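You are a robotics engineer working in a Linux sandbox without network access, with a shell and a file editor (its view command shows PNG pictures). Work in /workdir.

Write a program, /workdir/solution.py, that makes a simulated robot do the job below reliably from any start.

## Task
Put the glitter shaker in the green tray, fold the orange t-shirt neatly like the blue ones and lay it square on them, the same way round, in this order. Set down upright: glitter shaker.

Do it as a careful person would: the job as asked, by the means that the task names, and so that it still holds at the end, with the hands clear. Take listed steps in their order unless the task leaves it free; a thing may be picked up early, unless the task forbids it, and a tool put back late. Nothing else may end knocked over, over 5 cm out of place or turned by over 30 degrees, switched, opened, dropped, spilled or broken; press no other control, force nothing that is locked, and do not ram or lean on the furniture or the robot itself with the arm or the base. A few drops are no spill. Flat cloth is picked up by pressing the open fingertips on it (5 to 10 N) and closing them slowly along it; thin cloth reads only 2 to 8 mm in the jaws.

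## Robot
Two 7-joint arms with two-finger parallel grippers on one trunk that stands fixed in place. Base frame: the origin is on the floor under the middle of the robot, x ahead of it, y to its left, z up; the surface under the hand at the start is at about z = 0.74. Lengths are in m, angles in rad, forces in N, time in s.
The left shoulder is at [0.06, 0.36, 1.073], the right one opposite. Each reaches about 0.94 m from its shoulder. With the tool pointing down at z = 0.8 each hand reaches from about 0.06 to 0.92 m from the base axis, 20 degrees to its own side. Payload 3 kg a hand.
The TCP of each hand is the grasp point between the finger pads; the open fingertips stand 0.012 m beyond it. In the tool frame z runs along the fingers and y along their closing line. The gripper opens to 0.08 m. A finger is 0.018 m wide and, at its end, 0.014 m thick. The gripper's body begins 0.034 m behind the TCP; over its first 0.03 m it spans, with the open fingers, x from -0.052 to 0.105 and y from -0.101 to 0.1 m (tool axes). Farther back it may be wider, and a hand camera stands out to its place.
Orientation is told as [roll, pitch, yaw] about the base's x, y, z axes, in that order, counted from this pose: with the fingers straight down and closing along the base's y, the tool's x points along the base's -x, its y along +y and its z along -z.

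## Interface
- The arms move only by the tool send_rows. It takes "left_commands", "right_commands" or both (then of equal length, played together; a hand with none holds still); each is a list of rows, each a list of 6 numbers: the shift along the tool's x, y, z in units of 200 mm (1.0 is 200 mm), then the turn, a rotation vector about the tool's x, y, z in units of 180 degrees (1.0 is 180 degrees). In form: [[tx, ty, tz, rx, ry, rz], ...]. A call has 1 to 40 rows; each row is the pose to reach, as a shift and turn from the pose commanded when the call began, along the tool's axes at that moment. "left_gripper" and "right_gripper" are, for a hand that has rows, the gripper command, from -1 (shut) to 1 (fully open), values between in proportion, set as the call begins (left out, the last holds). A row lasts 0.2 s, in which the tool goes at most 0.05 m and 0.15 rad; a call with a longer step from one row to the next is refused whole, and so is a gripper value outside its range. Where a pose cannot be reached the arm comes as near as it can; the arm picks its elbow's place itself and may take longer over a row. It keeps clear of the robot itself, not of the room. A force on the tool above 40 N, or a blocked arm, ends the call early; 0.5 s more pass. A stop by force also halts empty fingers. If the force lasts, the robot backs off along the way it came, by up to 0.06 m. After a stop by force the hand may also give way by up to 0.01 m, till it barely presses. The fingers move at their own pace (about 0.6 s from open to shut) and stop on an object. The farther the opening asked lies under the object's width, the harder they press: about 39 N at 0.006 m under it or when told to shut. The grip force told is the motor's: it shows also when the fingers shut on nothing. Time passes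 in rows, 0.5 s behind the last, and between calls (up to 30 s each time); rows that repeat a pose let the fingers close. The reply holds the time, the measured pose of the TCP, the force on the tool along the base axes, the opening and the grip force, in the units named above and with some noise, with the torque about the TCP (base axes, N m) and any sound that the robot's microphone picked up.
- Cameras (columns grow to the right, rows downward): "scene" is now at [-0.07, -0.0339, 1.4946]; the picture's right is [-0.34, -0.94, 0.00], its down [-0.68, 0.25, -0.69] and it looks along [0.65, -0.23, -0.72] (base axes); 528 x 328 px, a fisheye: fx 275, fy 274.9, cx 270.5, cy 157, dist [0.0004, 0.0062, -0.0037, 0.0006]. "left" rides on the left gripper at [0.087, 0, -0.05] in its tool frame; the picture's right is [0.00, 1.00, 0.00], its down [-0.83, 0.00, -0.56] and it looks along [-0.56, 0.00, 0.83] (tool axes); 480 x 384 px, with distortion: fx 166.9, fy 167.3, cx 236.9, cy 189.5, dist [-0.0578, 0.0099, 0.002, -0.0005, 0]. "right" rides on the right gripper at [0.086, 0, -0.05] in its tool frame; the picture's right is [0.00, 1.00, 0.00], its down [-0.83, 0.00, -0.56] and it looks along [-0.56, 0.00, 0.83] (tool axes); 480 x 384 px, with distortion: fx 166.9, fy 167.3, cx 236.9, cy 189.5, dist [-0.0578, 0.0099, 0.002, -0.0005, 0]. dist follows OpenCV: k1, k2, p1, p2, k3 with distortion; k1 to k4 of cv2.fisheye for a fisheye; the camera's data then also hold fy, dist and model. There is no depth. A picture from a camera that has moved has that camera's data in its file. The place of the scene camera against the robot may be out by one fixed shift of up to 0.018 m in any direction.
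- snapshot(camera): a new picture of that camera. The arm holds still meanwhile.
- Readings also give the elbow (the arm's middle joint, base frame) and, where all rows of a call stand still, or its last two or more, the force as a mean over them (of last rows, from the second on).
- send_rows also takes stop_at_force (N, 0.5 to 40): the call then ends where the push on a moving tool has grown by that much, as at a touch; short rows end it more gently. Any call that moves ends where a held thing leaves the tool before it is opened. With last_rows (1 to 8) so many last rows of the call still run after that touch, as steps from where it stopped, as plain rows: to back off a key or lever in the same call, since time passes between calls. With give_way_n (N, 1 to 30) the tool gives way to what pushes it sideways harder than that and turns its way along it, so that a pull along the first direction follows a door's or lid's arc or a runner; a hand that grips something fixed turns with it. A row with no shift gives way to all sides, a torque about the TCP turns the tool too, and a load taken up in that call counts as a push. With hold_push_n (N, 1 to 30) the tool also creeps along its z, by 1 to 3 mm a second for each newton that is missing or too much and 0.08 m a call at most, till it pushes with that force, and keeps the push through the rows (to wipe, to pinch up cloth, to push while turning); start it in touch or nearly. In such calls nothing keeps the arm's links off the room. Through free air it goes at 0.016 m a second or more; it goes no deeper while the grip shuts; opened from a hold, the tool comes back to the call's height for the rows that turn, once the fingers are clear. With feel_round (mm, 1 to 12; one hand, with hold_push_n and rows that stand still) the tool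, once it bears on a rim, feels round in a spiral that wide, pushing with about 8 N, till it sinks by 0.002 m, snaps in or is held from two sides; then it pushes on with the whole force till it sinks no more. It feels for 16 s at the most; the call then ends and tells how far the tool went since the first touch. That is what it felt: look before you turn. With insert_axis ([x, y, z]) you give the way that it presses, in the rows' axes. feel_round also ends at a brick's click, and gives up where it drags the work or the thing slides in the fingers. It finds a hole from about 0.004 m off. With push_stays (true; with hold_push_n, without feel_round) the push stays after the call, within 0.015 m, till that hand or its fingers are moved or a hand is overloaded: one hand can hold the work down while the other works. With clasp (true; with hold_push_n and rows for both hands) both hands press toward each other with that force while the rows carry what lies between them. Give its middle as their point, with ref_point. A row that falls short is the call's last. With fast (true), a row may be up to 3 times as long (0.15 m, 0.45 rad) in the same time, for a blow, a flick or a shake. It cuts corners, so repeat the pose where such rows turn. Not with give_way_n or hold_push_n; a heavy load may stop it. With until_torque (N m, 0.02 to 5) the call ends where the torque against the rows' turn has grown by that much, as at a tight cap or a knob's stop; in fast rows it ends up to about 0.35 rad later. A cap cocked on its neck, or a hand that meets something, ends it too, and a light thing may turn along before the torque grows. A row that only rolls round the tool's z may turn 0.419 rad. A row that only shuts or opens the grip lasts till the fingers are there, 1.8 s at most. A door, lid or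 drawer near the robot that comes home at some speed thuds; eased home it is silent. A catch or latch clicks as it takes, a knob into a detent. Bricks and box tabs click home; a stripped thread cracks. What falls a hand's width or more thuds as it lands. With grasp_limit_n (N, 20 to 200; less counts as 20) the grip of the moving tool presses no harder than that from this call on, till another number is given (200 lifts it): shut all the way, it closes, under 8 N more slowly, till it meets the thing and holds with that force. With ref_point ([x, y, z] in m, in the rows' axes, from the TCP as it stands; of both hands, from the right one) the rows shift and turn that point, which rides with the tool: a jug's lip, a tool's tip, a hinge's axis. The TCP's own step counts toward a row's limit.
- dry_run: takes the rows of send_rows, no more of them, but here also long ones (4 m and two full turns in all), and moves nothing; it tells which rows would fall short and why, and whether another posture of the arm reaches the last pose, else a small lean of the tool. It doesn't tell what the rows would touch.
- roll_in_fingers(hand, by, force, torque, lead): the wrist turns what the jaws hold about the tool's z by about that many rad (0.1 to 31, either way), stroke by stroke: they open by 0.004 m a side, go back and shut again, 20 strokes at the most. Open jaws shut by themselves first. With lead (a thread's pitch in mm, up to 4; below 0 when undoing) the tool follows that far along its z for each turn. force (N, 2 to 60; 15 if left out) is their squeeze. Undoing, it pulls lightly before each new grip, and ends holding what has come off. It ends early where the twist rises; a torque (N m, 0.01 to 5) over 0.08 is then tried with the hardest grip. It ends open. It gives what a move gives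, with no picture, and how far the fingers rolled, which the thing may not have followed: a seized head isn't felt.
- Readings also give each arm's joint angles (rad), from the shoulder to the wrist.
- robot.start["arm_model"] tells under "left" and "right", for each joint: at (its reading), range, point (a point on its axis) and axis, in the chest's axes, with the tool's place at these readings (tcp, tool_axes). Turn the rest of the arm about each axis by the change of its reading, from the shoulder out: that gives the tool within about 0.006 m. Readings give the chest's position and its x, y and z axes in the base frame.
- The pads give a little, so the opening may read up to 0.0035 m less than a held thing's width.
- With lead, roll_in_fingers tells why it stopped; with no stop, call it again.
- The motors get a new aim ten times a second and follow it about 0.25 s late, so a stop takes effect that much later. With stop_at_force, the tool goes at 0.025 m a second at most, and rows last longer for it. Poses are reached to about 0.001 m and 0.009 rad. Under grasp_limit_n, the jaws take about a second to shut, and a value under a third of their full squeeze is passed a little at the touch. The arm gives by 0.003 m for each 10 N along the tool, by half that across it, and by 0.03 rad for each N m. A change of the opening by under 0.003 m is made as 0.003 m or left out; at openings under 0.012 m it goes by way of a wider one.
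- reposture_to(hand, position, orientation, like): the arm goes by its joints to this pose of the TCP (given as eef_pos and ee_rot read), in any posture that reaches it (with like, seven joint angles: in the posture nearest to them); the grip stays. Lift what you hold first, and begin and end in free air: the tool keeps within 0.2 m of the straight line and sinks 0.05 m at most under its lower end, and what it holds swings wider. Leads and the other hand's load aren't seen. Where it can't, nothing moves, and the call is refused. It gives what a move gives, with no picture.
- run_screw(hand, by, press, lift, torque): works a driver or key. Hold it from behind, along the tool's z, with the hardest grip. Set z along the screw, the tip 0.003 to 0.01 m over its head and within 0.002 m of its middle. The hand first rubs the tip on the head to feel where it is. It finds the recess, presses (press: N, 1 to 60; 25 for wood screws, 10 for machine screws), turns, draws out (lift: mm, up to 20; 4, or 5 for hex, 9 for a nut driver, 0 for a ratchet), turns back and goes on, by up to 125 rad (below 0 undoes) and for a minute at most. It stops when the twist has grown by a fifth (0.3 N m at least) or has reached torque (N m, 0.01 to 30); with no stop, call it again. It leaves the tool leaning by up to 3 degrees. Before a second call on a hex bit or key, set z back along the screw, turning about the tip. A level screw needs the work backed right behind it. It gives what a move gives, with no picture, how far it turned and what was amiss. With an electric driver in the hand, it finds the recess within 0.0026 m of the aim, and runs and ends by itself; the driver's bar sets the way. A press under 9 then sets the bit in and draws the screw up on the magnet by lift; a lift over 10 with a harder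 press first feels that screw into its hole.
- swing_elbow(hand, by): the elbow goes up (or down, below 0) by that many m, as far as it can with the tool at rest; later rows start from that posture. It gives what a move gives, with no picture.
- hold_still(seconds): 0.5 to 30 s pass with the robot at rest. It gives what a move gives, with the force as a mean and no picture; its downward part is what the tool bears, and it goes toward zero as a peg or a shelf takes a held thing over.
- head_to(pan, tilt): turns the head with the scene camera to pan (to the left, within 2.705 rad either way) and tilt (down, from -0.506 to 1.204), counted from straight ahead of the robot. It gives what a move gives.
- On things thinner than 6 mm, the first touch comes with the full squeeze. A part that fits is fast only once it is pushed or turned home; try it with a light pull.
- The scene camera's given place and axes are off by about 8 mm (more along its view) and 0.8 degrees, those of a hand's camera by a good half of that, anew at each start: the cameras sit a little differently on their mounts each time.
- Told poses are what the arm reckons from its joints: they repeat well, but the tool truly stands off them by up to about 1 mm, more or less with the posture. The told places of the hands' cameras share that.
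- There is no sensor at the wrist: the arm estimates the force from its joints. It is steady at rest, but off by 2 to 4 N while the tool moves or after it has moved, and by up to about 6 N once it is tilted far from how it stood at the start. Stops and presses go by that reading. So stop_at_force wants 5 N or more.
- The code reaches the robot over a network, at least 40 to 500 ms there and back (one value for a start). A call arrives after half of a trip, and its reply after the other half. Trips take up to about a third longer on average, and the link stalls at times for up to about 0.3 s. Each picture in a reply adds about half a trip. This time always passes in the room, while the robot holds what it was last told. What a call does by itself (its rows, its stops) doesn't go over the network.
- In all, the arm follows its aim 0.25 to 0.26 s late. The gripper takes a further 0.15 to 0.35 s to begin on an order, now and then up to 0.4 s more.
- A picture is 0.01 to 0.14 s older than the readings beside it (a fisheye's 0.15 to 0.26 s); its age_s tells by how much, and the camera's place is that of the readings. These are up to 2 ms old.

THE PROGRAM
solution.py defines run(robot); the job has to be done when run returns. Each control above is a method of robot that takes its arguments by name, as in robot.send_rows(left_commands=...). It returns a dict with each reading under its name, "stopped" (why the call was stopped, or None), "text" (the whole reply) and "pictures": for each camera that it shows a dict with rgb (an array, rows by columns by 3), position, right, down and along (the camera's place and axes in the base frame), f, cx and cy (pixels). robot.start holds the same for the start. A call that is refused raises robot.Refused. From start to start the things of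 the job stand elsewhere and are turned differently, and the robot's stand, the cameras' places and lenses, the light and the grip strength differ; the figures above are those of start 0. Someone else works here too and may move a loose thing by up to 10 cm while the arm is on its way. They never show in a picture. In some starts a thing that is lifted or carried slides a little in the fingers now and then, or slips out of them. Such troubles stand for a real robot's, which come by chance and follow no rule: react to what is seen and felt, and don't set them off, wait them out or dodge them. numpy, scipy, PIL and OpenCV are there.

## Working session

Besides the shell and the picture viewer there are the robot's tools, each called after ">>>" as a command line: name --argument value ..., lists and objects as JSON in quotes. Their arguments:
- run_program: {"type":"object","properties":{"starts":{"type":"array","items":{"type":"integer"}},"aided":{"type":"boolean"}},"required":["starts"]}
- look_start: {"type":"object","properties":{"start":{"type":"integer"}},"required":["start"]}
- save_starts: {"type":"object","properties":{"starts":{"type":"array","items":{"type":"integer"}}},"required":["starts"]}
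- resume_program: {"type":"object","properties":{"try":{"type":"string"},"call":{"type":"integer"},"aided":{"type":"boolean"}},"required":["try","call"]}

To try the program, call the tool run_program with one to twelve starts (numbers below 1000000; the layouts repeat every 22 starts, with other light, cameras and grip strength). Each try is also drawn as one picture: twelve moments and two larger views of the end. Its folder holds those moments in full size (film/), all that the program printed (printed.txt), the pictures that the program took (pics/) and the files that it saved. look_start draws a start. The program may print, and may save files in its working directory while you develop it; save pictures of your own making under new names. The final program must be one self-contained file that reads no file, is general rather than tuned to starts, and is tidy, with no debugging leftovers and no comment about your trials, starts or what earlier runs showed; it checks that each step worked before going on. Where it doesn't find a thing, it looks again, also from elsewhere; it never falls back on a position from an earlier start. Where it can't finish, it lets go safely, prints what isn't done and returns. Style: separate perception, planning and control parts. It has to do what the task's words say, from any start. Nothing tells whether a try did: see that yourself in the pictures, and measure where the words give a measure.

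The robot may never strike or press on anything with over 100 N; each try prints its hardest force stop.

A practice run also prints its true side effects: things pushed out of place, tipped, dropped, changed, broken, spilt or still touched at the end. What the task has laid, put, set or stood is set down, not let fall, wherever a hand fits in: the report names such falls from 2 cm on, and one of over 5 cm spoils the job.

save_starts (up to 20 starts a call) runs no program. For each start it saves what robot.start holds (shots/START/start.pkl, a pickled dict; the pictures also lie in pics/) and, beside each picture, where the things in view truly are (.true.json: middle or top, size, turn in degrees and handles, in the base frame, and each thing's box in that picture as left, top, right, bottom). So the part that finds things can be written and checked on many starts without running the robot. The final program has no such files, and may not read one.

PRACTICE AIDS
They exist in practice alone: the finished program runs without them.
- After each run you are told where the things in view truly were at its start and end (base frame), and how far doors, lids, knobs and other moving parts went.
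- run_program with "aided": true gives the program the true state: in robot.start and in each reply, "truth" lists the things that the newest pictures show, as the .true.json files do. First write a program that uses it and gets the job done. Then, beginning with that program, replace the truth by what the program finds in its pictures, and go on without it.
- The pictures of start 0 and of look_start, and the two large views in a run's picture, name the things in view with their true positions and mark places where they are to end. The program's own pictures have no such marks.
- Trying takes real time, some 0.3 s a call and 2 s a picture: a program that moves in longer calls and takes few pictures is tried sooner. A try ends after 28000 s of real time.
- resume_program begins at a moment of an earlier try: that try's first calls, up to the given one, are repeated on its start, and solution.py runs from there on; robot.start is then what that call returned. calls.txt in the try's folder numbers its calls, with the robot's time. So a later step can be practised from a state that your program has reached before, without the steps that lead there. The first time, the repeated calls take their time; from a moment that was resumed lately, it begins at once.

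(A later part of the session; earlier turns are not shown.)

```bash
cd /workdir; cat src/c_plan.py
```

```text
# ---------------------------------------------------------------- planning

SHOULDER = {"left": np.array([0.06, 0.36, 1.073]), "right": np.array([0.06, -0.36, 1.073])}
WRIST_REACH, WRIST_BACK, WRIST_OFFSET = 0.705, 0.207, 0.088
UPRIGHT_REACH, FULL_REACH = 0.79, 0.925
OPEN = 0.08
SHAKER_GRIP = 0.026
CLEAR = TABLE + 0.13

# Places on the flat shirt: u from the hem toward the neck, v toward the side that is folded first.
SLEEVE_SPAN = 0.47
SIDE_HOLD = {"left": np.array([0.355, 0.256]), "right": np.array([0.012, 0.158])}
SIDE_YAW, HANG_YAW = {"left": 0.6, "right": QUARTER}, 1.6
STEEP_SLANT, LAY_SLANT = 0.85, 0.22
CREASE = {"left": STRIP_WIDE / 2, "right": 0.09}
NEAR_LOSS, FAR_LOSS = {"left": 0.03, "right": 0.03}, {"left": 0.032, "right": 0.04}

# Places on the strip: u from the collar toward the hem.
STRIP_HEADING, TURN_PRESS = -0.70, 0.26
SHOULDER_PINCH, WAIST_PINCH = 0.022, 0.185
SHOULDER_PAIR, WAIST_PAIR = (0.16, 0.2), (0.115, 0.3)

# Places on the pile: u from its middle toward its collar.
LAY_FROM, PILE_DRAG = 0.11, 0.016


class Pose:
    """A place of the TCP with a yaw and a lean; without a lean, the least that reaches is taken."""

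    def __init__(self, place, yaw, lean=None):
        self.place, self.yaw = np.array(place, float), float(yaw)
        self.lean = None if lean is None else np.array(lean, float)

    def shifted(self, level=(0.0, 0.0), up=0.0):
        return Pose(self.place + at(level, up), self.yaw, self.lean)


def reach(hand, point):
    return length(np.asarray(point)[:2] - SHOULDER[hand][:2])


def within_reach(hand, place):
    """The place, drawn back along x as far as the stretched arm needs."""
    _, y, z = place - SHOULDER[hand]
    return np.array([min(place[0], SHOULDER[hand][0] + np.sqrt(FULL_REACH**2 - y**2 - z**2)), *place[1:]])


def lean_for(hand, place, toward=None, given=(0.0, 0.0)):
    """The least lean, on top of a given one and toward a bearing or else away from the shoulder, to get to a place."""
    toward = way(bearing(place - SHOULDER[hand]) if toward is None else toward)
    leans = given + np.outer(np.arange(0.0, 1.2, 0.005), toward)
    angles = np.linalg.norm(leans, axis=1)
    axes = np.c_[leans * np.sinc(angles / np.pi)[:, None], -np.cos(angles)]
    wrists = place - WRIST_BACK * axes - SHOULDER[hand]
    along = (wrists * axes).sum(1)
    stretch = np.hypot(along, np.linalg.norm(wrists - along[:, None] * axes, axis=1) - WRIST_OFFSET)
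    return leans[np.argmax(stretch <= max(WRIST_REACH, stretch.min()))]


def touching(hand, point, yaw, opening, lean=None, floor=TABLE):
    """The pose in which both open fingertips press on cloth; a lean keeps them level with each other."""
    if lean is None:
        place = at(point, floor + 0.014)
        outward = yaw if np.cos(yaw - bearing(place - SHOULDER[hand])) > 0 else yaw + np.pi
        lean = lean_for(hand, place, outward)
    up = attitude(yaw, lean)[2]
    below = 0.009 * abs(up[0]) + (opening / 2 + 0.014) * abs(up[1]) - 0.012 * up[2]
    return Pose(at(point, floor + 0.001 + below), yaw, lean)


def lean_over(point, yaw, shaker):
    """The lean that lifts the camera side of a hand on the table above the shaker, if that stands under it."""
    out, beside = Frame(point, yaw + np.pi).local(shaker)
    if not 0.0 < out < 0.14 or abs(beside) > 0.135:
        return None
    return -way(yaw) * min(np.arctan2(0.018, out - SHAKER_RADIUS), 0.45)


def look_pose(hand, point, height, yaw=0.0, ahead=0.0):
    """The pose that has the hand's camera over a point, or short of it by ahead."""
    return Pose(at(point + (0.087 - ahead) * way(yaw), height), yaw)


def clearance(points, obstacles):
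    return min([gap(point, shape) for point in points for shape in obstacles] + [1.0])


def shaker_grasp(hand, foot, obstacles, tilt):
    """The grasp from above whose open fingers keep farthest from the other things."""
    outward = bearing(at(foot, 0.0) - SHOULDER[hand])
    inward = -1.0 if hand == "left" else 1.0
    tilt = max(tilt, length(lean_for(hand, at(foot, TABLE + SHAKER_GRIP))))
    yaws = outward + np.arange(-0.5, 0.51, 0.25) if tilt else inward * np.arange(-0.5, 2.1, 0.25)

    def merit(yaw):
        fingers = [foot + side * 0.047 * way(yaw + QUARTER) for side in (-1, 1)]
        return min(clearance(fingers, obstacles), 0.03) - 0.003 * abs(yaw)

    yaw = max(yaws, key=merit)
    return Pose(at(foot, TABLE + SHAKER_GRIP), yaw, tilt * way(yaw))


def handover_spot(edge, obstacles, start):
    """A free place on the table that both hands reach upright."""
    spots = [np.array([x, y]) for x in np.arange(edge + 0.04, 0.8, 0.01) for y in np.arange(-0.3, 0.3, 0.01)]
    spots = [spot for spot in spots if max(reach(hand, spot) for hand in HANDS) < UPRIGHT_REACH]
    return max(spots, key=lambda spot: min(clearance([spot], obstacles), spot[0] - edge, 0.07)
               - 0.02 * length(spot - start))


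def sleeve_pinch(hand, outline, angle):
    """The pinch on the sleeve that ends the heap on this hand's side; angle runs from right to left."""
    if hand == "right":
        point = Frame(tip(outline, angle + np.pi, 0.008), angle).point(0.019, 0.002)
        return touching(hand, point, angle, 0.052, lean_for(hand, at(point, TABLE + 0.014), angle + np.pi))
    return touching(hand, Frame(tip(outline, angle), angle).point(-0.005, 0.005), angle - np.pi, 0.04)


def room_lacking(pinch, tray):
    """How far the heap has to be drawn away from the tray for the left hand's fingers to fit in."""
    rim = box(tray, TRAY_WIDE, TRAY_WIDE)
    for away in np.arange(0.0, 0.08, 0.005):
        place = Frame(pinch.place, pinch.yaw).moved(away)
        if clearance([place.point(0.0, v) for v in (-0.034, 0.0, 0.034)], [rim]) > 0.018:
            break
    return away


def abreast(x, y, z, apart, **more):
    """Both hands side by side, cameras outward."""
    return dict(left=Pose([x, y + apart / 2, z], -QUARTER), right=Pose([x, y - apart / 2, z], QUARTER), **more)


def shake_out(y, edge):
    """From the heap up until the shirt hangs by its sleeves, then onto the table over its edge, hem last."""
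    return [abreast(0.68, y, TABLE + 0.43, SLEEVE_SPAN),
            abreast(edge - 0.04, y, TABLE + 0.43, SLEEVE_SPAN, step=0.035, hold=2),
            abreast(edge - 0.04, y, TABLE + 0.35, SLEEVE_SPAN, step=0.03),
            abreast(edge + 0.08, y, TABLE + 0.33, SLEEVE_SPAN),
            abreast(0.86, y, TABLE + 0.15 + (edge - 0.56), SLEEVE_SPAN)]


def hem_pinch(outline):
    """The pinch on the left corner of a hem that lies toward the robot."""
    corner = tip(outline, 0.75 * np.pi)
    hem = outline[(outline[:, 1] < corner[1] - 0.03) & (outline[:, 1] > corner[1] - 0.2)
                  & (outline[:, 0] < corner[0] + 0.05)]
    angle = -np.arctan(fit_line(hem[:, 1], hem[:, 0], 0.003)[0]) if len(hem) > 20 else 0.0
    return touching("right", Frame(corner, angle).point(0.013, -0.013), angle, 0.04)


def folding_place(edge, tray):
    """Where the flat shirt is to lie: collar toward the tray, the far sleeve within the left hand's reach."""
    neck = min(box(tray, TRAY_WIDE, TRAY_WIDE)[:, 1].min() - 0.025, 0.26)
    sleeve_y = neck - SHIRT_LONG + 0.34
    sleeve_x = SHOULDER["left"][0] + np.sqrt(0.855**2 - (SHOULDER["left"][1] - sleeve_y)**2) + 0.035
    return Frame([min(edge + 0.02 + STRIP_WIDE / 2, sleeve_x - SLEEVE_OUT), neck - SHIRT_LONG], QUARTER)


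def side_hands(left, right, twist):
    """Hands on one sleeve and hem corner; a twist of the sleeve, from 0 to 1, keeps the hanging collar open."""
    yaw = SIDE_YAW["left"] + twist * (HANG_YAW - SIDE_YAW["left"])
    return dict(left=Pose(within_reach("left", left), yaw), right=Pose(within_reach("right", right), SIDE_YAW["right"]))


def side_held(shirt, slant, landed, twist, slack=0.0, **more):
    """The shirt lying flat up to a slanted line and hanging from there."""
    rise = np.array([-np.sin(slant), np.cos(slant)])
    places = []
    for held in SIDE_HOLD.values():
        height = (held - [SHIRT_LONG / 2, landed]) @ rise
        places.append(at(shirt.world(held - rise * height), TABLE + 0.005 + height + slack))
    return dict(side_hands(*places, twist), **more)


def fold_over(shirt, held, yaws, loss):
    """Arcs that take held places of the shirt over its creases; loss is the cloth that bend and pinch use up."""
    stages = []
    for angle in (0.7, 1.3, 1.9, 2.4, 2.9):
        stage = {}
        for hand, (u, v) in held.items():
            radius = v - np.sign(v) * (CREASE[hand] + loss[hand] / 2)
            height = max(0.005 + 0.7 * abs(radius) * np.sin(angle), 0.028)
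            stage[hand] = Pose(at(shirt.point(u, v - radius + radius * np.cos(angle)), TABLE + height), yaws[hand])
        stages.append(stage)
    return stages


def side_hang(y, slant, z, **more):
    """The shirt hanging by one sleeve and hem corner, with its hem end raised by slant."""
    span = SIDE_HOLD["left"] - SIDE_HOLD["right"]
    apart, lower = length(span) * way(bearing(span) - slant)
    return dict(side_hands([0.72, y, TABLE + z], [0.72, y - apart, TABLE + z - lower], 1.0), **more)


def lay_sideways(shirt):
    """From the first lay up into a hang that lets the collar fall open, then down across the table and over a crease."""
    y = shirt.point(SIDE_HOLD["left"][0] + 0.04)[1]
    rise = [dict(left=Pose([0.82, y, TABLE + 0.24], -1.3), right=Pose([0.57, y - 0.17, TABLE + 0.21], 0.5)),
            dict(left=Pose([0.76, y, TABLE + 0.41], -0.6), right=Pose([0.62, y - 0.29, TABLE + 0.38], 1.1)),
            side_hang(y, STEEP_SLANT, 0.50, hold=4),
            side_hang(y, (STEEP_SLANT + LAY_SLANT) / 2, 0.53, step=0.012), side_hang(y, LAY_SLANT, 0.545, step=0.012)]
    flat = {hand: Pose(at(shirt.world(held), TABLE + 0.03), SIDE_YAW[hand]) for hand, held in SIDE_HOLD.items()}
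    lay = [side_held(shirt, LAY_SLANT, -0.27, 1.0, 0.03, step=0.02, hold=2), side_held(shirt, LAY_SLANT, -0.23, 1.0, 0.015),
           side_held(shirt, LAY_SLANT, -0.07, 1.0), side_held(shirt, 0.13, 0.03, 0.5), side_held(shirt, 0.0, 0.105, 0.0),
           dict(flat, step=0.03)]
    taut = dict(SIDE_HOLD, left=SIDE_HOLD["left"] + [0.012, 0.0])
    return rise, lay, fold_over(shirt, taut, SIDE_YAW, NEAR_LOSS)


def far_side_holds(shirt, outline):
    """Where the far sleeve and the far side by the hem are pinched, on the shirt and as poses."""
    points = shirt.local(outline)
    sleeve = tip(points, -QUARTER) + [-0.012, 0.035]
    while reach("left", shirt.world(sleeve)) > 0.845 and sleeve[1] < -0.18:
        sleeve += [0.001, 0.003]
    corner = tip(points[points[:, 0] < 0.15], -QUARTER - 0.5)
    held = {"left": sleeve, "right": corner + [0.025, 0.012]}
    yaws = {"left": bearing(at(shirt.world(held["left"]), 0.0) - SHOULDER["left"]), "right": shirt.angle}
    return held, {hand: touching(hand, shirt.world(held[hand]), yaws[hand], 0.036) for hand in HANDS}


def pair(frame, u, z, apart, splay):
    """Both hands side by side across a frame, cameras outward and wrists apart."""
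    poses = {}
    for hand, side in zip(HANDS, (1, -1)):
        place = at(frame.point(u, side * apart / 2), z)
        lean = lean_for(hand, place, given=-side * splay * frame.axes[1])
        poses[hand] = Pose(place, frame.angle - side * QUARTER, lean)
    return poses


def turning_presses(strip, shaker):
    """Fingertips on the collar end and on the middle of the strip, to slide it round."""
    neck = strip.point(0.045)
    return {"left": touching("left", neck, strip.angle, 0.05, lean_over(neck, strip.angle, shaker)),
            "right": touching("right", strip.point(TURN_PRESS), strip.angle + QUARTER, 0.06)}


def strip_stop(strip, edge, shaker):
    """Where the strip is slid to: hem away from the pile, and room for both hands at its shoulders."""
    stop = Frame([edge + 0.078, strip.origin[1]], STRIP_HEADING)
    for _ in range(40):
        along, out = stop.local(shaker) - [SHOULDER_PINCH, SHOULDER_PAIR[0] / 2]
        if reach("right", stop.point(TURN_PRESS)) < 0.845 and max(-along, out) > 0.13:
            break
        stop = Frame(stop.origin - [0.0, 0.005], stop.angle)
    return stop


def between(start, goal, share):
    return Frame(start.origin + share * (goal.origin - start.origin), start.angle + share * (goal.angle - start.angle))


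def turning_place(edge, tray, shaker):
    """Where the strip is laid face up, hem over the table's edge: the frame of the hands as they let go."""
    y = min(0.09, box(tray, TRAY_WIDE, TRAY_WIDE)[:, 1].min() - STRIP_WIDE / 2 - 0.025)
    if shaker[0] < 0.72:
        y = min(y, shaker[1] - 0.22)
    across = y - SHOULDER_PAIR[0] / 2 - SHOULDER["right"][1]
    return Frame([SHOULDER["right"][0] + np.sqrt(0.855**2 - across**2), y], 0.0)


def turn_over(strip, place, edge):
    """From the shoulder pinch up into a hang, down before the table's edge, and out along the table."""
    def hands(frame, u, z, **more):
        return dict(pair(frame, u, TABLE + z, *SHOULDER_PAIR), **more)

    on_table = place.origin[0] - edge
    rise = [hands(strip, SHOULDER_PINCH + u, z) for u, z in ((0.0, 0.08), (0.06, 0.24), (0.13, 0.40))]
    rise += [hands(Frame(strip.point(0.10), strip.angle / 2), 0.0, 0.49),
             hands(place, -on_table - 0.04, 0.49, step=0.03, hold=3)]
    way_out = ((-on_table - 0.04, on_table + 0.01), (0.03 - on_table, on_table - 0.015), (-0.03, 0.055), (0.0, 0.04))
    return rise, [hands(place, u, z) for u, z in way_out]


def pushed(pile, travel, turn):
    """Where the pile gets to when it is pushed sideways along an arc, to its left if travel is above zero."""
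    chord = Frame(pile.origin, pile.angle + turn / 2)
    return Frame(chord.point(0.0, travel * np.sinc(turn / (2 * np.pi))), pile.angle + turn)


def pushing_point(pile, travel, offset, off=0.0):
    return pile.point(offset, -np.sign(travel) * (PILE_WIDE / 2 + 0.012 + off))


def push_offset(pile, travel, turn):
    """Where along its side the pile is pushed, and by how much the fingers then lack the lever for the turn.

    The place is kept near enough for both fingertips to stay level.
    """
    wanted = PILE_DRAG * turn / travel
    stations = [pushed(pile, share * travel, share * turn) for share in (0.0, 0.33, 0.67, 1.0)]
    farthest = max(reach("right", pushing_point(station, travel, 0.0)) for station in stations)
    offset = np.clip(min(wanted, UPRIGHT_REACH - (0.0 if travel > 0 else 0.015) - farthest), -0.05, 0.05)
    return offset, max(abs(wanted - offset) - 0.038, 0.0)


def best_push(pile, travels, cost):
    pushes = [(travel, turn) for travel in travels for turn in np.arange(-1.2, 1.21, 0.03)]
    pushes = sorted(pushes, key=lambda push: cost(pushed(pile, *push), *push))
    return min(pushes[:400], key=lambda push: cost(pushed(pile, *push), *push) + 2 * push_offset(pile, *push)[1])


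def laying_reach(pile):
    return reach("left", pile.point(LAY_FROM, WAIST_PAIR[0] / 2))


def fetching_push(pile, waist, edge):
    """The push that brings the pile under both hands, clear of the strip and of the hand that will lift that."""
    camera = waist.point(0.0, -WAIST_PAIR[0] / 2 - 0.105)

    def cost(stop, travel, turn):
        corners = stop.world(np.array([[1, 1], [-1, 1], [-1, -1], [1, -1]]) * [PILE_LONG / 2, PILE_WIDE / 2])
        faults = [laying_reach(stop) - 0.83, 2 * (corners[:, 1].max() - waist.origin[1] + STRIP_WIDE / 2 + 0.03),
                  2 * (0.03 - gap(camera, corners)), (edge - 0.03 - corners[:, 0].min()) / 2, (stop.angle - 0.65) / 4]
        return np.maximum(faults, 0.0).sum() + 0.05 * travel + 0.02 * abs(turn)
    return best_push(pile, np.arange(0.02, 0.42, 0.008), cost)


def returning_push(pile, home):
    def cost(stop, travel, turn):
        return length(stop.origin - home.origin) + 0.06 * abs(stop.angle - home.angle)
    return best_push(pile, -np.arange(0.012, 0.42, 0.005), cost)


def push_path(pile, travel, turn):
    """Poses of the open right hand at the pile's side: above, down beside it, along the push, and off again.

    On the way back the hand leans away from the pile, to stay clear of the shirt on top.
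    The fingertips keep low, where they do not ride up the rounded side.
    """
    offset = push_offset(pile, travel, turn)[0]
    tilt, low = (0.0, 0.002) if travel > 0 else (0.45, 0.001)

    def hand(share, off=0.0, up=0.0):
        now = pushed(pile, share * travel, share * turn)
        point = pushing_point(now, travel, offset, off)
        lean = lean_for("right", at(point, TABLE + 0.02), given=-tilt * now.axes[1])
        return {"right": touching("right", point, now.angle + QUARTER, OPEN, lean, TABLE + low + up)}
    return ([hand(0.0, 0.03, 0.12), hand(0.0, 0.03, 0.06)], hand(0.0, 0.03),
            [hand(share) for share in np.linspace(0, 1, 9)])


def lay_folded(waist, pile):
    """From the pinch at the waist up until both halves hang, then onto the pile: far end first, fold last."""
    def hands(frame, u, z, **more):
        return dict(pair(frame, u, z, *WAIST_PAIR), **more)

    rise = [hands(waist, 0.0, TABLE + 0.10), hands(waist, 0.04, TABLE + 0.24),
            hands(waist, 0.04, PILE_TOP + 0.27, hold=2), hands(pile, LAY_FROM, PILE_TOP + 0.27, hold=3)]
    way_in = ((LAY_FROM, 0.235), (0.08, 0.21), (0.0, 0.13), (-0.07, 0.05), (-0.098, 0.023))
    return rise, [hands(pile, u, PILE_TOP + z) for u, z in way_in]


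def smoothing_pats(pile):
    """Fingertips down on the fold, where it was pinched and at its corners, and up again."""
    return [dict(pair(pile, u, PILE_TOP + z, apart, WAIST_PAIR[1]), step=step)
            for u, apart in ((-0.078, 0.1), (-0.085, 0.16))
            for z, step in ((0.06, 0.03), (0.035, 0.02), (0.021, 0.007), (0.021, 0.007), (0.06, 0.02))]
```

```bash
cd /workdir; cat src/d_ctrl.py; cat src/z_dev.py; cat dev/t1.py dev/b.sh dev/res.sh
```

```text
# ---------------------------------------------------------------- control

class Arms:
    """Moves the hands through poses, and keeps the pose last commanded and the last readings."""

    def __init__(self, robot):
        self.robot = robot
        self.reading = robot.start
        self.pose, self.shut = {}, dict.fromkeys(HANDS, False)
        for hand in HANDS:
            self.adopt(hand)

    def adopt(self, hand):
        axes = tool_axes(self.reading, hand)
        fingers = axes[:, 2]
        lean = way(bearing(fingers)) * np.arctan2(length(fingers[:2]), -fingers[2])
        level = Rotation.from_rotvec([-lean[1], lean[0], 0.0]).as_matrix() @ axes
        usual = -1.2 if hand == "left" else 1.2
        self.pose[hand] = Pose(self.reading[hand + "_eef_pos"], usual + wrap(bearing(-level[:, 0]) - usual), lean)

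    def width(self, hand):
        return self.reading[hand + "_grip_width"]

    def rows(self, hand, path):
        start = self.pose[hand]
        back = attitude(start.yaw, start.lean).T
        return [np.r_[back @ (pose.place - start.place) / 0.2,
                      Rotation.from_matrix(back @ attitude(pose.yaw, pose.lean)).as_rotvec() / np.pi].tolist()
                for pose in path]

    def play(self, paths, grip=None, **options):
        """Sends the paths; returns why they ended early, or None."""
        while next(iter(paths.values())):
            call = {hand + "_commands": self.rows(hand, path[:40]) for hand, path in paths.items()}
            for hand, opening in (grip or {}).items():
                call[hand + "_gripper"] = float(np.clip(2 * opening / OPEN - 1, -1, 1))
                self.shut[hand] = opening == 0.0
            self.reading = self.robot.send_rows(**call, **options)
            if self.reading["stopped"] or "approached as far" in self.reading["text"]:
                for hand in paths:
                    self.adopt(hand)
                return str(self.reading["stopped"] or "") or self.go_on(paths, **options)
            self.pose.update({hand: path[:40][-1] for hand, path in paths.items()})
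            paths = {hand: path[40:] for hand, path in paths.items()}
        return None

    def go_on(self, paths, **options):
        """Plays the rest of paths of which a row fell short, unless that was by much."""
        off = np.max([[length(pose.place - self.pose[hand].place) for pose in path] for hand, path in paths.items()], 0)
        nearest = int(np.argmin(off[:40]))
        if off[nearest] > 0.025:
            return "out of reach"
        rest = [dict(zip(paths, poses)) for poses in zip(*paths.values())][nearest + 2:]
        return self.attempt(*rest, **options) if rest else None

    def trace(self, stages, step, hands):
        now = {hand: self.pose[hand] for hand in HANDS if hand in hands or any(hand in stage for stage in stages)}
        paths = {hand: [] for hand in now}
        for stage in stages:
            goal = {hand: stage.get(hand, now[hand]) for hand in now}
            goal = {hand: Pose(g.place, g.yaw, lean_for(hand, g.place) if g.lean is None else g.lean)
                    for hand, g in goal.items()}
            count = max(max(length(goal[hand].place - a.place) / stage.get("step", step),
                            np.hypot(goal[hand].yaw - a.yaw, length(goal[hand].lean - a.lean)) / 0.135)
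                        for hand, a in now.items())
            for hand, a in now.items():
                b = goal[hand]
                for s in np.linspace(0, 1, int(count) + 2)[1:]:
                    paths[hand].append(Pose(a.place + s * (b.place - a.place), a.yaw + s * (b.yaw - a.yaw),
                                            a.lean + s * (b.lean - a.lean)))
                paths[hand] += [b] * stage.get("hold", 0)
            now = goal
        return paths

    def attempt(self, *stages, step=0.047, grip=None, **options):
        return self.play(self.trace(stages, step, grip or {}), grip, **options)

    def move(self, *stages, **options):
        ended = self.attempt(*stages, **options)
        if ended:
            raise Trouble("a move ended early: " + ended)

    def grip(self, openings, **options):
        return self.play({hand: [self.pose[hand]] for hand in openings}, openings, **options)

    def raised(self, by, hands=HANDS, level=(0.0, 0.0)):
        return {hand: self.pose[hand].shifted(level, by) for hand in hands}

    def press(self, poses):
        """Sets fingertips on cloth, and trims their height till the arm gives as it does under some 7 N."""
        self.move({hand: pose.shifted(up=0.012) for hand, pose in poses.items()}, dict(poses, step=0.006), step=0.035)
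        for _ in range(3):
            give = {hand: self.reading[hand + "_eef_pos"][2] - self.pose[hand].place[2] for hand in poses}
            trim = {hand: self.pose[hand].shifted(up=np.clip(by - 0.0022, -0.002, 0.004))
                    for hand, by in give.items() if abs(by - 0.0022) > 0.0009}
            if not trim:
                break
            self.move(trim)

    def holds_cloth(self, hand):
        return 0.0014 < self.width(hand) < 0.02

    def pinch(self, poses):
        """Pinches up cloth under the open fingers; returns the hands that got none."""
        self.press(poses)
        self.grip({hand: 0.0 for hand in poses})
        self.attempt(self.raised(0.015, poses), step=0.01)
        return [hand for hand in poses if not self.holds_cloth(hand)]

    def carry(self, *stages, step=0.04):
        """Moves cloth that is held in both hands."""
        self.move(*stages, step=step)
        if not all(self.holds_cloth(hand) for hand in HANDS):
            raise Trouble("the shirt slipped out of the fingers")

    def let_go(self, hands, level=(0.0, 0.0)):
        self.grip({hand: 0.03 for hand in hands})
        self.move(self.raised(0.01, hands, level), self.raised(0.09, hands, level), step=0.035)


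class Eyes:
    """Takes pictures with the hand cameras, each corrected for how it sits on its mount."""

    def __init__(self, robot, arms):
        self.robot, self.arms = robot, arms
        self.shifts = {hand: [] for hand in HANDS}
        for hand in HANDS:
            self.calibrate(hand, robot.start["pictures"].get(hand))

    def calibrate(self, hand, picture):
        if picture and self.arms.width(hand) > OPEN - 0.001 and len(self.shifts[hand]) < 5:
            shift = camera_shift(picture)
            if shift is not None:
                self.shifts[hand].append(shift)

    def view(self, hand):
        picture = self.robot.snapshot(camera=hand)["pictures"][hand]
        self.calibrate(hand, picture)
        return View(picture, np.median(self.shifts[hand] or [np.zeros(3)], axis=0))

    def search(self, what, find, places):
        """Looks from one pose after the other till find has an answer."""
        for hand, pose in places:
            if pose is not None:
                self.arms.move({hand: pose})
            with suppress(Trouble):
                found = find(self.view(hand))
                if found is not None:
                    return found
        raise Trouble("cannot make out " + what)


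# ================= development harness
import os, pickle, time, traceback
START = int(os.path.basename(os.getcwd()).split('start')[-1]) if 'start' in os.path.basename(os.getcwd()) else -1
FILM = set(); import sys; _out = sys.stdout
PICS = {}; TAG = ['x', 0]; T0 = time.time()
def brief(truth):
    out = []
    for t in truth or []:
        n = t['name']
        if n == 'orange t-shirt': out.append('shirt ABCD %s N %s' % (t['own_corners'], t['neck']))
        elif n in ('glitter shaker', 'small tray', 'folded blue t-shirt'): out.append('%s %s %s %s' % (n[:7], t['centre'], t['yaw'], t.get('tilt')))
    return ' | '.join(out)
class Spy:
    def __init__(s, robot): s.r = robot; s.start = robot.start; s.Refused = robot.Refused; s.calls = 0
    def __getattr__(s, k): return getattr(s.r, k)
    def send_rows(s, **kw):
        r = s.r.send_rows(**kw); s.calls += 1
        hs = [h for h in HANDS if h + '_commands' in kw]
        print('  %d t%.0f n%d' % (s.calls, r['clock'], len(kw[hs[0] + '_commands'])), *['%s%s F%s w%s' % (h[0], r[h + '_eef_pos'], r[h + '_contact_force'], r[h + '_grip_width']) for h in hs])
        for l in r['text'].split('\n'):
            if l and not l.startswith(('stops so far', 'left_', 'right_', 'chest', 'head', 'clock', 'left joints', 'right joints', 'truth')): print('  >>', l[:260])
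        if TAG[0] in FILM and len(kw[hs[0] + '_commands']) > 6: s.snapshot('scene')
        return r
    def snapshot(s, camera):
        r = s.r.snapshot(camera=camera); s.calls += 1
        name = '%s%d%s' % (TAG[0], TAG[1], camera[0]); TAG[1] += 1
        p = dict(r['pictures'][camera]); p['things'] = r.get('truth'); PICS[name] = p; p['name'] = name; s.last = p
        for t in r.get('truth') or []:
            if t['name'] == 'orange t-shirt': p['truth'] = t
        print('  %d PIC' % s.calls, name, brief(r.get('truth')))
        return r
_view = Eyes.view
def view(self, hand):
    v = _view(self, hand); p = self.robot.last; p['told'] = p['position']; p['position'] = v.eye; p['shift'] = v.shift
    return v
Eyes.view = view
def state(job):
    d = {k: (('F', v.origin, v.angle) if isinstance(v, Frame) else v) for k, v in job.__dict__.items() if k not in ('arms', 'eyes')}
    return dict(job=d, shifts=job.eyes.shifts, pose={h: (p.place, p.yaw, p.lean) for h, p in job.arms.pose.items()})
def restore(job, st):
    for k, v in st['job'].items(): setattr(job, k, Frame(v[1], v[2]) if isinstance(v, tuple) and len(v) == 3 and isinstance(v[0], str) else v)
    job.eyes.shifts = st['shifts']; job.arms.pose = {h: Pose(*p) for h, p in st['pose'].items()}
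def dev_run(robot, steps, st=None):
    spy = Spy(robot); robot.start.setdefault('pictures', {}); job = Job(spy); states = {}
    sys.stdout = open('log.txt', 'w', buffering=1); verdict = 'DONE'
    if st: restore(job, st)
    else: robot.head_to(pan=0.0, tilt=0.7); spy.calls += 1
    try:
        for tag, step in steps:
            TAG[:] = [tag, 0]; print('== %s call %d real %.0f' % (tag, spy.calls, time.time() - T0))
            states[tag] = dict(state(job), call=spy.calls)
            getattr(job, step)() if isinstance(step, str) else step(job)
        states['end'] = dict(state(job), call=spy.calls)
        print('DONE real %.0f' % (time.time() - T0))
    except Exception as e:
        print('FAIL', tag, repr(e)); traceback.print_exc(file=sys.stdout); verdict = 'FAIL %s %r' % (tag, e)
    pickle.dump(PICS, open('pics.pkl', 'wb')); pickle.dump(states, open('states.pkl', 'wb'))
    sys.stdout = _out; print(verdict[:160])
def overview(job):
    y = job.shirt.origin[1]
    job.arms.move(dict(left=Pose([0.66, y + 0.35, 1.04], 0.0), right=Pose([0.66, y + 0.04, 1.04], 0.0)))
    job.eyes.view('left'); job.eyes.view('right')
def top_view(job):
    x, y = job.pile.origin
    job.arms.move(dict(left=PARKED['left']), dict(right=Pose([x - 0.02, y, 1.02], 0.0)), grip={'right': OPEN})
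    job.eyes.view('right')
    job.arms.robot.last['pile'] = (job.pile.origin, job.pile.angle)
    T = job.arms.robot.last['things'] or []
    blue = sorted([t for t in T if 'blue' in t['name']], key=lambda t: -t['centre'][2])
    P = Frame(blue[0]['centre'], np.radians(blue[0]['yaw'] + 90)) if blue else job.pile
    job.arms.robot.last['pile'] = (P.origin, P.angle)
    for t in T:
        if 'orange' in t['name']: print('bundle', (1000 * P.local(np.array(t['corners'])[:, :2])).round().astype(int).tolist(), 'neck', (1000 * P.local(t['neck'][:2])).round().astype(int).tolist(), 'top', t['top_z'], 'home', (1000 * (P.origin - job.pile_home.origin)).round().astype(int).tolist(), round(np.degrees(P.angle - job.pile_home.angle)))
STEPS = [('a','survey'),('b','place_shaker'),('c','spread_shirt'),('d','fold_near_side'),('e','fold_far_side'),('f','turn_strip'),('g','turn_face_up'),('h','fetch_pile'),('i','lay_on_pile'),('j',top_view),('k','return_pile'),('l',top_view)]
def run(robot):
    global WAIST_PAIR
    WAIST_PAIR = [(0.115, 0.3), (0.085, 0.33)][START % 2]
    dev_run(robot, STEPS[:10])
cd /workdir; cat src/a_geom.py src/b_see.py src/c_plan.py src/d_ctrl.py src/e_job.py src/z_dev.py dev/$1.py > solution.py; python3 -m pyflakes solution.py 2>/dev/null | head; python3 -c "exec(open('solution.py').read())"; date
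# res.sh RUN starts...
r=$1; shift; cd /workdir
for s in "$@"; do f=runs/${r}_start$s/log.txt; echo "$s $(grep '>>' $f | grep -vc 'as much as was asked')>> $(grep '^strip' $f | awk '{printf "%.3f ", $NF}') $(grep '^note' $f | cut -c6-17) $(grep '^FAIL' $f | cut -c1-90) $(grep '^bundle' $f | tail -1 | python3 -c "
import sys,re
l=sys.stdin.read()
if l:
    c=eval(l[7:l.index(']]')+2]); far=sorted([p for p in c if p[0]>0],key=lambda p:-p[1]); near=sorted([p for p in c if p[0]<0],key=lambda p:-p[1])
    print('collar',far[0][1],far[-1][1],'=',far[0][1]-far[-1][1],'u',far[0][0],far[-1][0],'| fold',near[0][1],near[-1][1],'=',near[0][1]-near[-1][1],'u',near[0][0],near[-1][0],l[l.index('neck'):].strip())")"; done
```

```bash
cd /workdir; cat src/e_job.py
```

```text
# ---------------------------------------------------------------- the job

PARKED = {"left": Pose([0.58, 0.40, 1.02], 0.0), "right": Pose([0.62, -0.44, 1.02], 0.0)}


def posts(hand, *places, z=1.03):
    return [(hand, Pose([x, y, z], 0.0)) for x, y in places]


class Job:
    def __init__(self, robot):
        self.arms = Arms(robot)
        self.eyes = Eyes(robot, self.arms)
        self.edge = self.tray = self.shaker = self.shirt = self.strip = self.waist = self.pile = self.pile_home = None
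        self.obstacles = []

    def survey(self):
        self.arms.move(PARKED, grip=dict.fromkeys(HANDS, OPEN))
        views = [self.eyes.view(hand) for hand in HANDS]
        line = table_edge(views)
        if line is None:
            line = self.eyes.search("the table's edge", lambda view: table_edge([view]),
                                    posts("left", (0.52, 0.3), (0.45, 0.2)))
        self.edge = line[1]
        self.tray = find_tray(views[0]) or self.see_tray()
        self.obstacles = [outline for view in views for name in ("orange", "blue")
                          for outline, _ in view.shapes(name, TABLE + 0.012, 0.004)]

    def see_tray(self):
        return self.eyes.search("the tray", find_tray,
                                [("left", None)] + posts("left", (0.66, 0.35), (0.74, 0.45), (0.6, 0.15)))

    def see_shaker(self):
        places = [("right", None)] + posts("right", (0.55, -0.3), (0.7, -0.1), (0.72, -0.5), (0.55, -0.1))
        places += [("right", PARKED["right"])] + posts("left", (0.55, 0.1), (0.7, 0.3), (0.55, 0.4))
        return self.eyes.search("the shaker", lambda view: find_shaker(view, self.edge), places)

    def take_shaker(self, hand, foot, tilt):
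        """Grasps the shaker; returns None, or where it stands if it was not there or not caught."""
        arms = self.arms
        grasp = shaker_grasp(hand, foot, self.obstacles, tilt)
        arms.move({hand: grasp.shifted(up=0.13)}, {hand: grasp.shifted(up=0.083)}, grip={hand: OPEN})
        seen = find_shaker(self.eyes.view(hand), self.edge)
        if seen is not None and length(seen - foot) > 0.008:
            return seen
        if seen is not None:
            arms.move({hand: grasp.shifted(seen - foot, 0.045)}, step=0.02)
            if not arms.attempt({hand: grasp.shifted(seen - foot)}, step=0.005, stop_at_force=10):
                arms.grip({hand: 0.0}, grasp_limit_n=25)
                if self.holds_shaker(hand):
                    return None
            arms.grip({hand: OPEN}, grasp_limit_n=200)
        arms.move(arms.raised(0.12, [hand]), PARKED)
        return self.see_shaker()

    def holds_shaker(self, hand):
        return abs(self.arms.width(hand) - 2 * SHAKER_RADIUS) < 0.007

    def lower_shaker(self, hand, spot, floor):
        """Carries the shaker over a spot and lowers it till it touches; returns how far above the floor that was."""
        arms = self.arms
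        held = arms.pose[hand]
        tilt = length(held.lean)
        yaw = bearing(at(spot, 0.0) - SHOULDER[hand]) if tilt else 0.0
        down = Pose(at(spot, floor + SHAKER_GRIP), yaw, tilt * way(yaw))
        lifted = held.shifted(up=max(TABLE + SHAKER_GRIP + 0.065 - held.place[2], 0.0))
        arms.attempt({hand: lifted}, {hand: down.shifted(up=0.065)}, {hand: down.shifted(up=0.035)})
        if not self.holds_shaker(hand):
            return 0.0
        arms.attempt({hand: down.shifted(up=-0.006)}, step=0.004, stop_at_force=5)
        return arms.pose[hand].place[2] - down.place[2]

    def release_shaker(self, hand):
        self.arms.grip({hand: 0.058}, grasp_limit_n=200)
        self.arms.move(self.arms.raised(0.03, [hand]), self.arms.raised(0.11, [hand]), step=0.03)

    def stand_in_tray(self):
        """Stands the held shaker in the tray; an early touch means that it slid in the fingers or met a moved tray."""
        if self.lower_shaker("left", self.tray.origin, TRAY_FLOOR) > 0.005:
            self.arms.move(self.arms.raised(0.15, ["left"]))
            self.tray = find_tray(self.eyes.view("left")) or self.tray
            self.lower_shaker("left", self.tray.origin, TRAY_FLOOR)
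        self.release_shaker("left")

    def place_shaker(self):
        """Moves the shaker, by way of a spot that both hands reach if the left one cannot take it where it stands."""
        foot = self.see_shaker()
        for _ in range(12):
            hand = "left" if reach("left", foot) < UPRIGHT_REACH + 0.005 else "right"
            self.arms.move({other: PARKED[other] for other in HANDS if other != hand})
            tilt = length(lean_for(hand, at(self.tray.origin, CLEAR))) if hand == "left" else 0.0
            elsewhere = self.take_shaker(hand, foot, tilt)
            if elsewhere is not None:
                foot = elsewhere
            elif hand == "right":
                foot = handover_spot(self.edge, self.obstacles, foot)
                self.lower_shaker(hand, foot, TABLE)
                self.release_shaker(hand)
            else:
                self.stand_in_tray()
                self.arms.move({"left": look_pose("left", self.tray.origin, 0.97, ahead=0.15)}, grip={"left": OPEN})
                self.tray = self.see_tray()
                foot = find_shaker(self.eyes.view("left"), self.edge, TRAY_FLOOR)
                foot = self.see_shaker() if foot is None else foot
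                if np.abs(self.tray.local(foot)).max() < 0.04:
                    self.shaker = foot
                    return
        raise Trouble("the shaker is not in the tray")

    def see_shirt(self, hand, places, z=TABLE + 0.006):
        def whole_shirt(view):
            outline, whole = find_shirt(view, z)
            return outline if whole else None
        return self.eyes.search("the whole shirt", whole_shirt, posts(hand, *places, z=1.05))

    def take_sleeve(self, hand, pose, angle):
        """Looks at a sleeve from close by and pinches it."""
        height, opening = (0.017, 0.04) if hand == "left" else (0.008, 0.052)
        for _ in range(5):
            self.arms.move({hand: look_pose(hand, pose.place[:2], 0.91, pose.yaw)}, grip={hand: opening})
            outline = find_shirt(self.eyes.view(hand), TABLE + height)[0]
            if outline is None:
                break
            expected, pose = pose, sleeve_pinch(hand, outline, angle)
            if length(pose.place - expected.place) > 0.03:
                continue
            if hand == "left":
                lacking = room_lacking(pose, self.tray)
                if lacking:
                    self.arms.move(self.arms.raised(0.0, ["right"], -(lacking + 0.015) * way(angle)), step=0.02)
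                    continue
                pose = touching(hand, pose.place, pose.yaw, opening, lean_over(pose.place[:2], pose.yaw, self.shaker))
            self.arms.move({hand: pose.shifted(up=0.08)})
            if not self.arms.pinch({hand: pose}):
                return
            self.arms.let_go([hand])
        raise Trouble("cannot get hold of the sleeves")

    def take_sleeves(self):
        heap = self.see_shirt("left", [(0.64, 0.08), (0.7, 0.0), (0.56, 0.1), (0.7, 0.2)], TABLE + 0.012)
        angle = main_axis(heap, QUARTER) - 0.05
        poses = {hand: sleeve_pinch(hand, heap, angle) for hand in HANDS}
        self.arms.move({hand: look_pose(hand, pose.place[:2], 0.91, pose.yaw) for hand, pose in poses.items()})
        for hand in ("right", "left"):
            self.take_sleeve(hand, poses[hand], angle)

    def spread_shirt(self):
        arms = self.arms
        self.take_sleeves()
        self.shirt = folding_place(self.edge, self.tray)
        y = self.shirt.point(SHIRT_LONG - 0.25)[1]
        arms.carry(arms.raised(0.08), *shake_out(y, self.edge))
        arms.carry({"right": Pose([0.86, y - 0.21, PILE_TOP + 0.02], QUARTER)})
        arms.let_go(["right"])
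        for _ in range(3):
            arms.move({"right": Pose([self.edge + 0.07, y + 0.09, 0.93], 0.0)}, grip={"right": 0.04})
            outline = find_shirt(self.eyes.view("right"), TABLE + 0.003)[0]
            if outline is None:
                break
            pose = hem_pinch(outline)
            arms.move({"right": pose.shifted(up=0.05)})
            if not arms.pinch({"right": pose}):
                return
            arms.let_go(["right"])
        raise Trouble("cannot get hold of the hem")

    def fold_near_side(self):
        rise, lay, fold = lay_sideways(self.shirt)
        self.arms.carry(*rise, step=0.045)
        self.arms.carry(*lay[:1])
        self.arms.carry(*lay[1:])
        self.arms.carry(*fold, step=0.03)
        self.arms.let_go(HANDS)

    def see_half_folded(self):
        y = self.shirt.point(SHIRT_LONG / 2)[1]
        self.arms.move({"right": Pose([0.66, y - 0.35, 0.95], QUARTER / 2)})
        outline = self.see_shirt("left", [(0.67, y), (0.62, y + 0.05), (0.72, y)])
        planned, self.shirt = self.shirt, fit_half_folded(outline, self.shirt)
        if length(self.shirt.point(SHIRT_LONG) - planned.point(SHIRT_LONG)) > 0.045:
            raise Trouble("the collar does not lie flat")
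        return outline

    def fold_far_side(self):
        arms = self.arms
        for _ in range(3):
            outline = self.see_half_folded()
            held, poses = far_side_holds(self.shirt, outline)
            arms.move({"left": poses["left"].shifted(up=0.12)}, {hand: poses[hand].shifted(up=0.06) for hand in HANDS},
                      grip=dict.fromkeys(HANDS, 0.036))
            if not arms.pinch(poses):
                yaws = {hand: poses[hand].yaw for hand in HANDS}
                arms.carry(*fold_over(self.shirt, held, yaws, FAR_LOSS), step=0.03)
                arms.let_go(HANDS)
                self.strip = self.shirt.moved(SHIRT_LONG, 0.0, -np.pi)
                return self.see_strip()
            arms.let_go(HANDS)
        raise Trouble("cannot get hold of the far side")

    def see_folded_sides(self, fit, frame, x, y):
        """Looks at the strip from over a place, and fits its frame; it has to be about as wide as the pile."""
        def find(view):
            outline = find_shirt(view, TABLE + 0.009)[0]
            found, wide = (None, 0.0) if outline is None else fit(outline, frame)
            print("strip", found.origin, np.degrees(found.angle), wide)
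            return found if abs(wide - STRIP_WIDE) < 0.055 else None
        return self.eyes.search("a shirt with both sides folded in", find,
                                posts("left", (x, y), (x - 0.05, y + 0.05), (x + 0.05, y), z=1.04))

    def see_strip(self):
        x, y = self.strip.point(0.15)
        self.arms.move({"right": Pose([0.64, y - 0.45, 0.97], QUARTER / 2)})
        self.strip = self.see_folded_sides(fit_strip, self.strip, x, y)

    def see_waist(self):
        x, y = self.waist.origin
        self.arms.move({"right": Pose([0.66, y - 0.36, 1.0], QUARTER / 2)})
        self.waist = self.see_folded_sides(fit_waist, self.waist, x + 0.06, y)

    def turn_strip(self):
        """Slides the strip round under pressed fingertips, till both hands can take its shoulders."""
        arms = self.arms
        stop = strip_stop(self.strip, self.edge, self.shaker)
        for _ in range(2):
            path = [turning_presses(between(self.strip, stop, share), self.shaker) for share in np.linspace(0, 1, 11)]
            arms.move({"left": path[0]["left"].shifted(up=0.12)},
                      {hand: path[0][hand].shifted(up=0.06) for hand in HANDS}, grip={"left": 0.05, "right": 0.06})
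            arms.press(path[0])
            trim = {hand: arms.pose[hand].place[2] - path[0][hand].place[2] for hand in HANDS}
            arms.move(*[{hand: poses[hand].shifted(up=trim[hand]) for hand in HANDS} for poses in path[1:]], step=0.03)
            arms.move(arms.raised(0.08))
            self.strip = stop
            self.see_strip()
            if length(self.strip.origin - stop.origin) < 0.04 and abs(self.strip.angle - stop.angle) < 0.25:
                return
        raise Trouble("the shirt does not slide round")

    def pinch_strip(self, what, where, u, spacing, look):
        """Pinches all layers of the strip with both hands; where gives its frame as last seen."""
        for _ in range(3):
            poses = pair(where(), u, TABLE + 0.015, *spacing)
            self.arms.move({"left": poses["left"].shifted(up=0.13)},
                           {hand: poses[hand].shifted(up=0.09) for hand in HANDS}, grip=dict.fromkeys(HANDS, 0.055))
            if not self.arms.pinch(poses):
                return
            self.arms.let_go(HANDS)
            look()
        raise Trouble("cannot get hold of " + what)

    def turn_face_up(self):
        self.pinch_strip("the shoulders", lambda: self.strip, SHOULDER_PINCH, SHOULDER_PAIR, self.see_strip)
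        place = turning_place(self.edge, self.tray, self.shaker)
        rise, lay = turn_over(self.strip, place, self.edge)
        self.arms.carry(*rise)
        self.arms.carry(*lay, step=0.03)
        self.arms.let_go(HANDS, (0.01, 0.0))
        self.waist = place.moved(-WAIST_PINCH)
        self.see_waist()

    def see_over_pile(self, what, find, near):
        x, y = near
        return self.eyes.search(what, find, posts("right", (x - 0.05, y), (x - 0.14, y + 0.08), (x, y - 0.08)))

    def push_pile(self, travel, turn):
        """Slides the pile along an arc with the side of the open fingers, and ends early if it resists."""
        arms = self.arms
        above, beside, along = push_path(self.pile, travel, turn)
        arms.move(*above, grip={"right": OPEN})
        if not arms.attempt(beside, step=0.01, stop_at_force=8):
            if not arms.attempt(*along, step=0.015, stop_at_force=18):
                self.pile = pushed(self.pile, travel, turn)
        back = -np.sign(travel) * 0.025 * self.pile.axes[1]
        arms.move(arms.raised(0.003, ["right"], back), arms.raised(0.12, ["right"], back))

    def fetch_pile(self):
        self.arms.move({"left": PARKED["left"]})
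        self.pile = self.pile_home = self.see_over_pile("the pile", find_pile, PARKED["right"].place[:2] + [0.11, 0.0])
        for _ in range(4):
            self.push_pile(*fetching_push(self.pile, self.waist, self.edge))
            self.pile = self.see_over_pile("the pile", find_pile, self.pile.origin)
            print("pile", self.pile.origin, round(np.degrees(self.pile.angle)), laying_reach(self.pile))
            if laying_reach(self.pile) < FULL_REACH - 0.045:
                return
        raise Trouble("cannot bring the pile within reach")

    def lay_on_pile(self):
        arms = self.arms
        self.pinch_strip("the waist", lambda: self.waist, 0.0, WAIST_PAIR, self.see_waist)
        rise, lay = lay_folded(self.waist, self.pile)
        arms.carry(*rise)
        arms.carry(*lay, step=0.025)
        arms.let_go(HANDS, -0.015 * self.pile.axes[0])
        arms.move(*smoothing_pats(self.pile), grip=dict.fromkeys(HANDS, 0.012))
        arms.move(arms.raised(0.08), {"left": PARKED["left"]}, grip=dict.fromkeys(HANDS, OPEN))
        print("note misfit", misfit(self.see_over_pile("the folded shirt", find_bundle, self.pile.origin), self.pile))

    def see_laden_pile(self):
        """Finds the pile by the folded shirt that covers it."""
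        outline = self.see_over_pile("the folded shirt", find_bundle, self.pile.origin)
        self.pile = square_up(outline, self.pile.angle)[0]

    def return_pile(self):
        for _ in range(3):
            self.push_pile(*returning_push(self.pile, self.pile_home))
            self.see_laden_pile()
            print("pile back", self.pile.origin - self.pile_home.origin, np.degrees(self.pile.angle - self.pile_home.angle))
            if length(self.pile.origin - self.pile_home.origin) < 0.03 and abs(self.pile.angle - self.pile_home.angle) < 0.35:
                return
        raise Trouble("the pile is not back in its place")
```

```bash
cd /workdir; cat tmp/q.py; cat dev/ed.py; ls runs | tail -30; cat dev/lg.sh
```

```text
exec(open('/workdir/src/a_geom.py').read()+open('/workdir/src/b_see.py').read()+open('/workdir/src/c_plan.py').read())
import pickle,glob,time
np.set_printoptions(precision=3,suppress=True)
seen={}
for f in sorted(glob.glob('/workdir/runs/0*_start*/states.pkl')):
    s=int(f.split('start')[1].split('/')[0])%22
    try: S=pickle.load(open(f,'rb'))
    except Exception: continue
    for k in ('i','j','end'):
        if k in S and S[k]['job'].get('pile_home') is not None and S[k]['job'].get('waist') is not None: seen[s]=S[k]['job']
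for s,st in sorted(seen.items()):
    waist=Frame(*st['waist'][1:]); edge=st['edge']; pile=Frame(*st['pile_home'][1:]); t=time.time()
    tr,tu=fetching_push(pile,waist,edge); stop=pushed(pile,tr,tu); o=push_offset(pile,tr,tu)
    lean=max(abs(attitude(p['right'].yaw,p['right'].lean)[2,1]) for p in push_path(pile,tr,tu)[2])
    r=returning_push(stop,pile); o2=push_offset(stop,*r); back=pushed(stop,*r)
    lean2=max(abs(attitude(p['right'].yaw,p['right'].lean)[2,1]) for p in push_path(stop,*r)[2])
    print(s,pile.origin,round(np.degrees(pile.angle)),'->',stop.origin,round(np.degrees(stop.angle)),'reach %.3f'%laying_reach(stop),np.array(o),'%.2f'%lean,'| back',back.origin-pile.origin,round(np.degrees(back.angle-pile.angle)),np.array(o2),'%.2f'%lean2)
def sub(path, old, new, n=1):
    path='/workdir/src/'+path+'.py'; s=open(path).read(); assert s.count(old)>=1, (path, old); open(path,'w').write(s.replace(old,new) if n==0 else s.replace(old,new,n))
def redef(path, name, new):
    """replace a whole top-level function or method"""
    import re
    path='/workdir/src/'+path+'.py'; s=open(path).read()
    m=re.search(r'^( *)def %s\(.*?\n(?=\n*(?:\1(?:def |class |@|[A-Za-z#])| {0,3}[A-Za-z#])|\n*\Z)'%name, s, re.S|re.M)
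    assert m, name
    open(path,'w').write(s[:m.start()]+(new.strip('\n')+'\n' if new.strip() else '')+(s[m.end():] if new.strip() else s[m.end():].lstrip('\n')))
056_start8
056_start9
057_start4
058_start4
059_start4
060_start12
060_start13
060_start14
060_start15
060_start16
060_start17
060_start18
060_start19
060_start20
060_start21
060_start3
060_start5
061_start0
062_start11
062_start12
062_start14
062_start15
062_start16
062_start17
062_start2
062_start21
062_start3
062_start4
062_start8
062_start9
# lg.sh run start from-tag : short log
awk -v t="== $3" 'index($0,t)==1{p=1} p' /workdir/runs/$1_start$2/log.txt | grep -v 'stops so far' | sed -e 's/ | folded[^|]*//g' -e 's/ | small t[^|]*//' -e 's/; the commanded pose now.*//' | if [ -z "$5" ]; then sed -e 's/\(PIC [a-z0-9]*\).*/\1/'; else cat; fi | cut -c1-${W:-200} | head -${4:-60}
```

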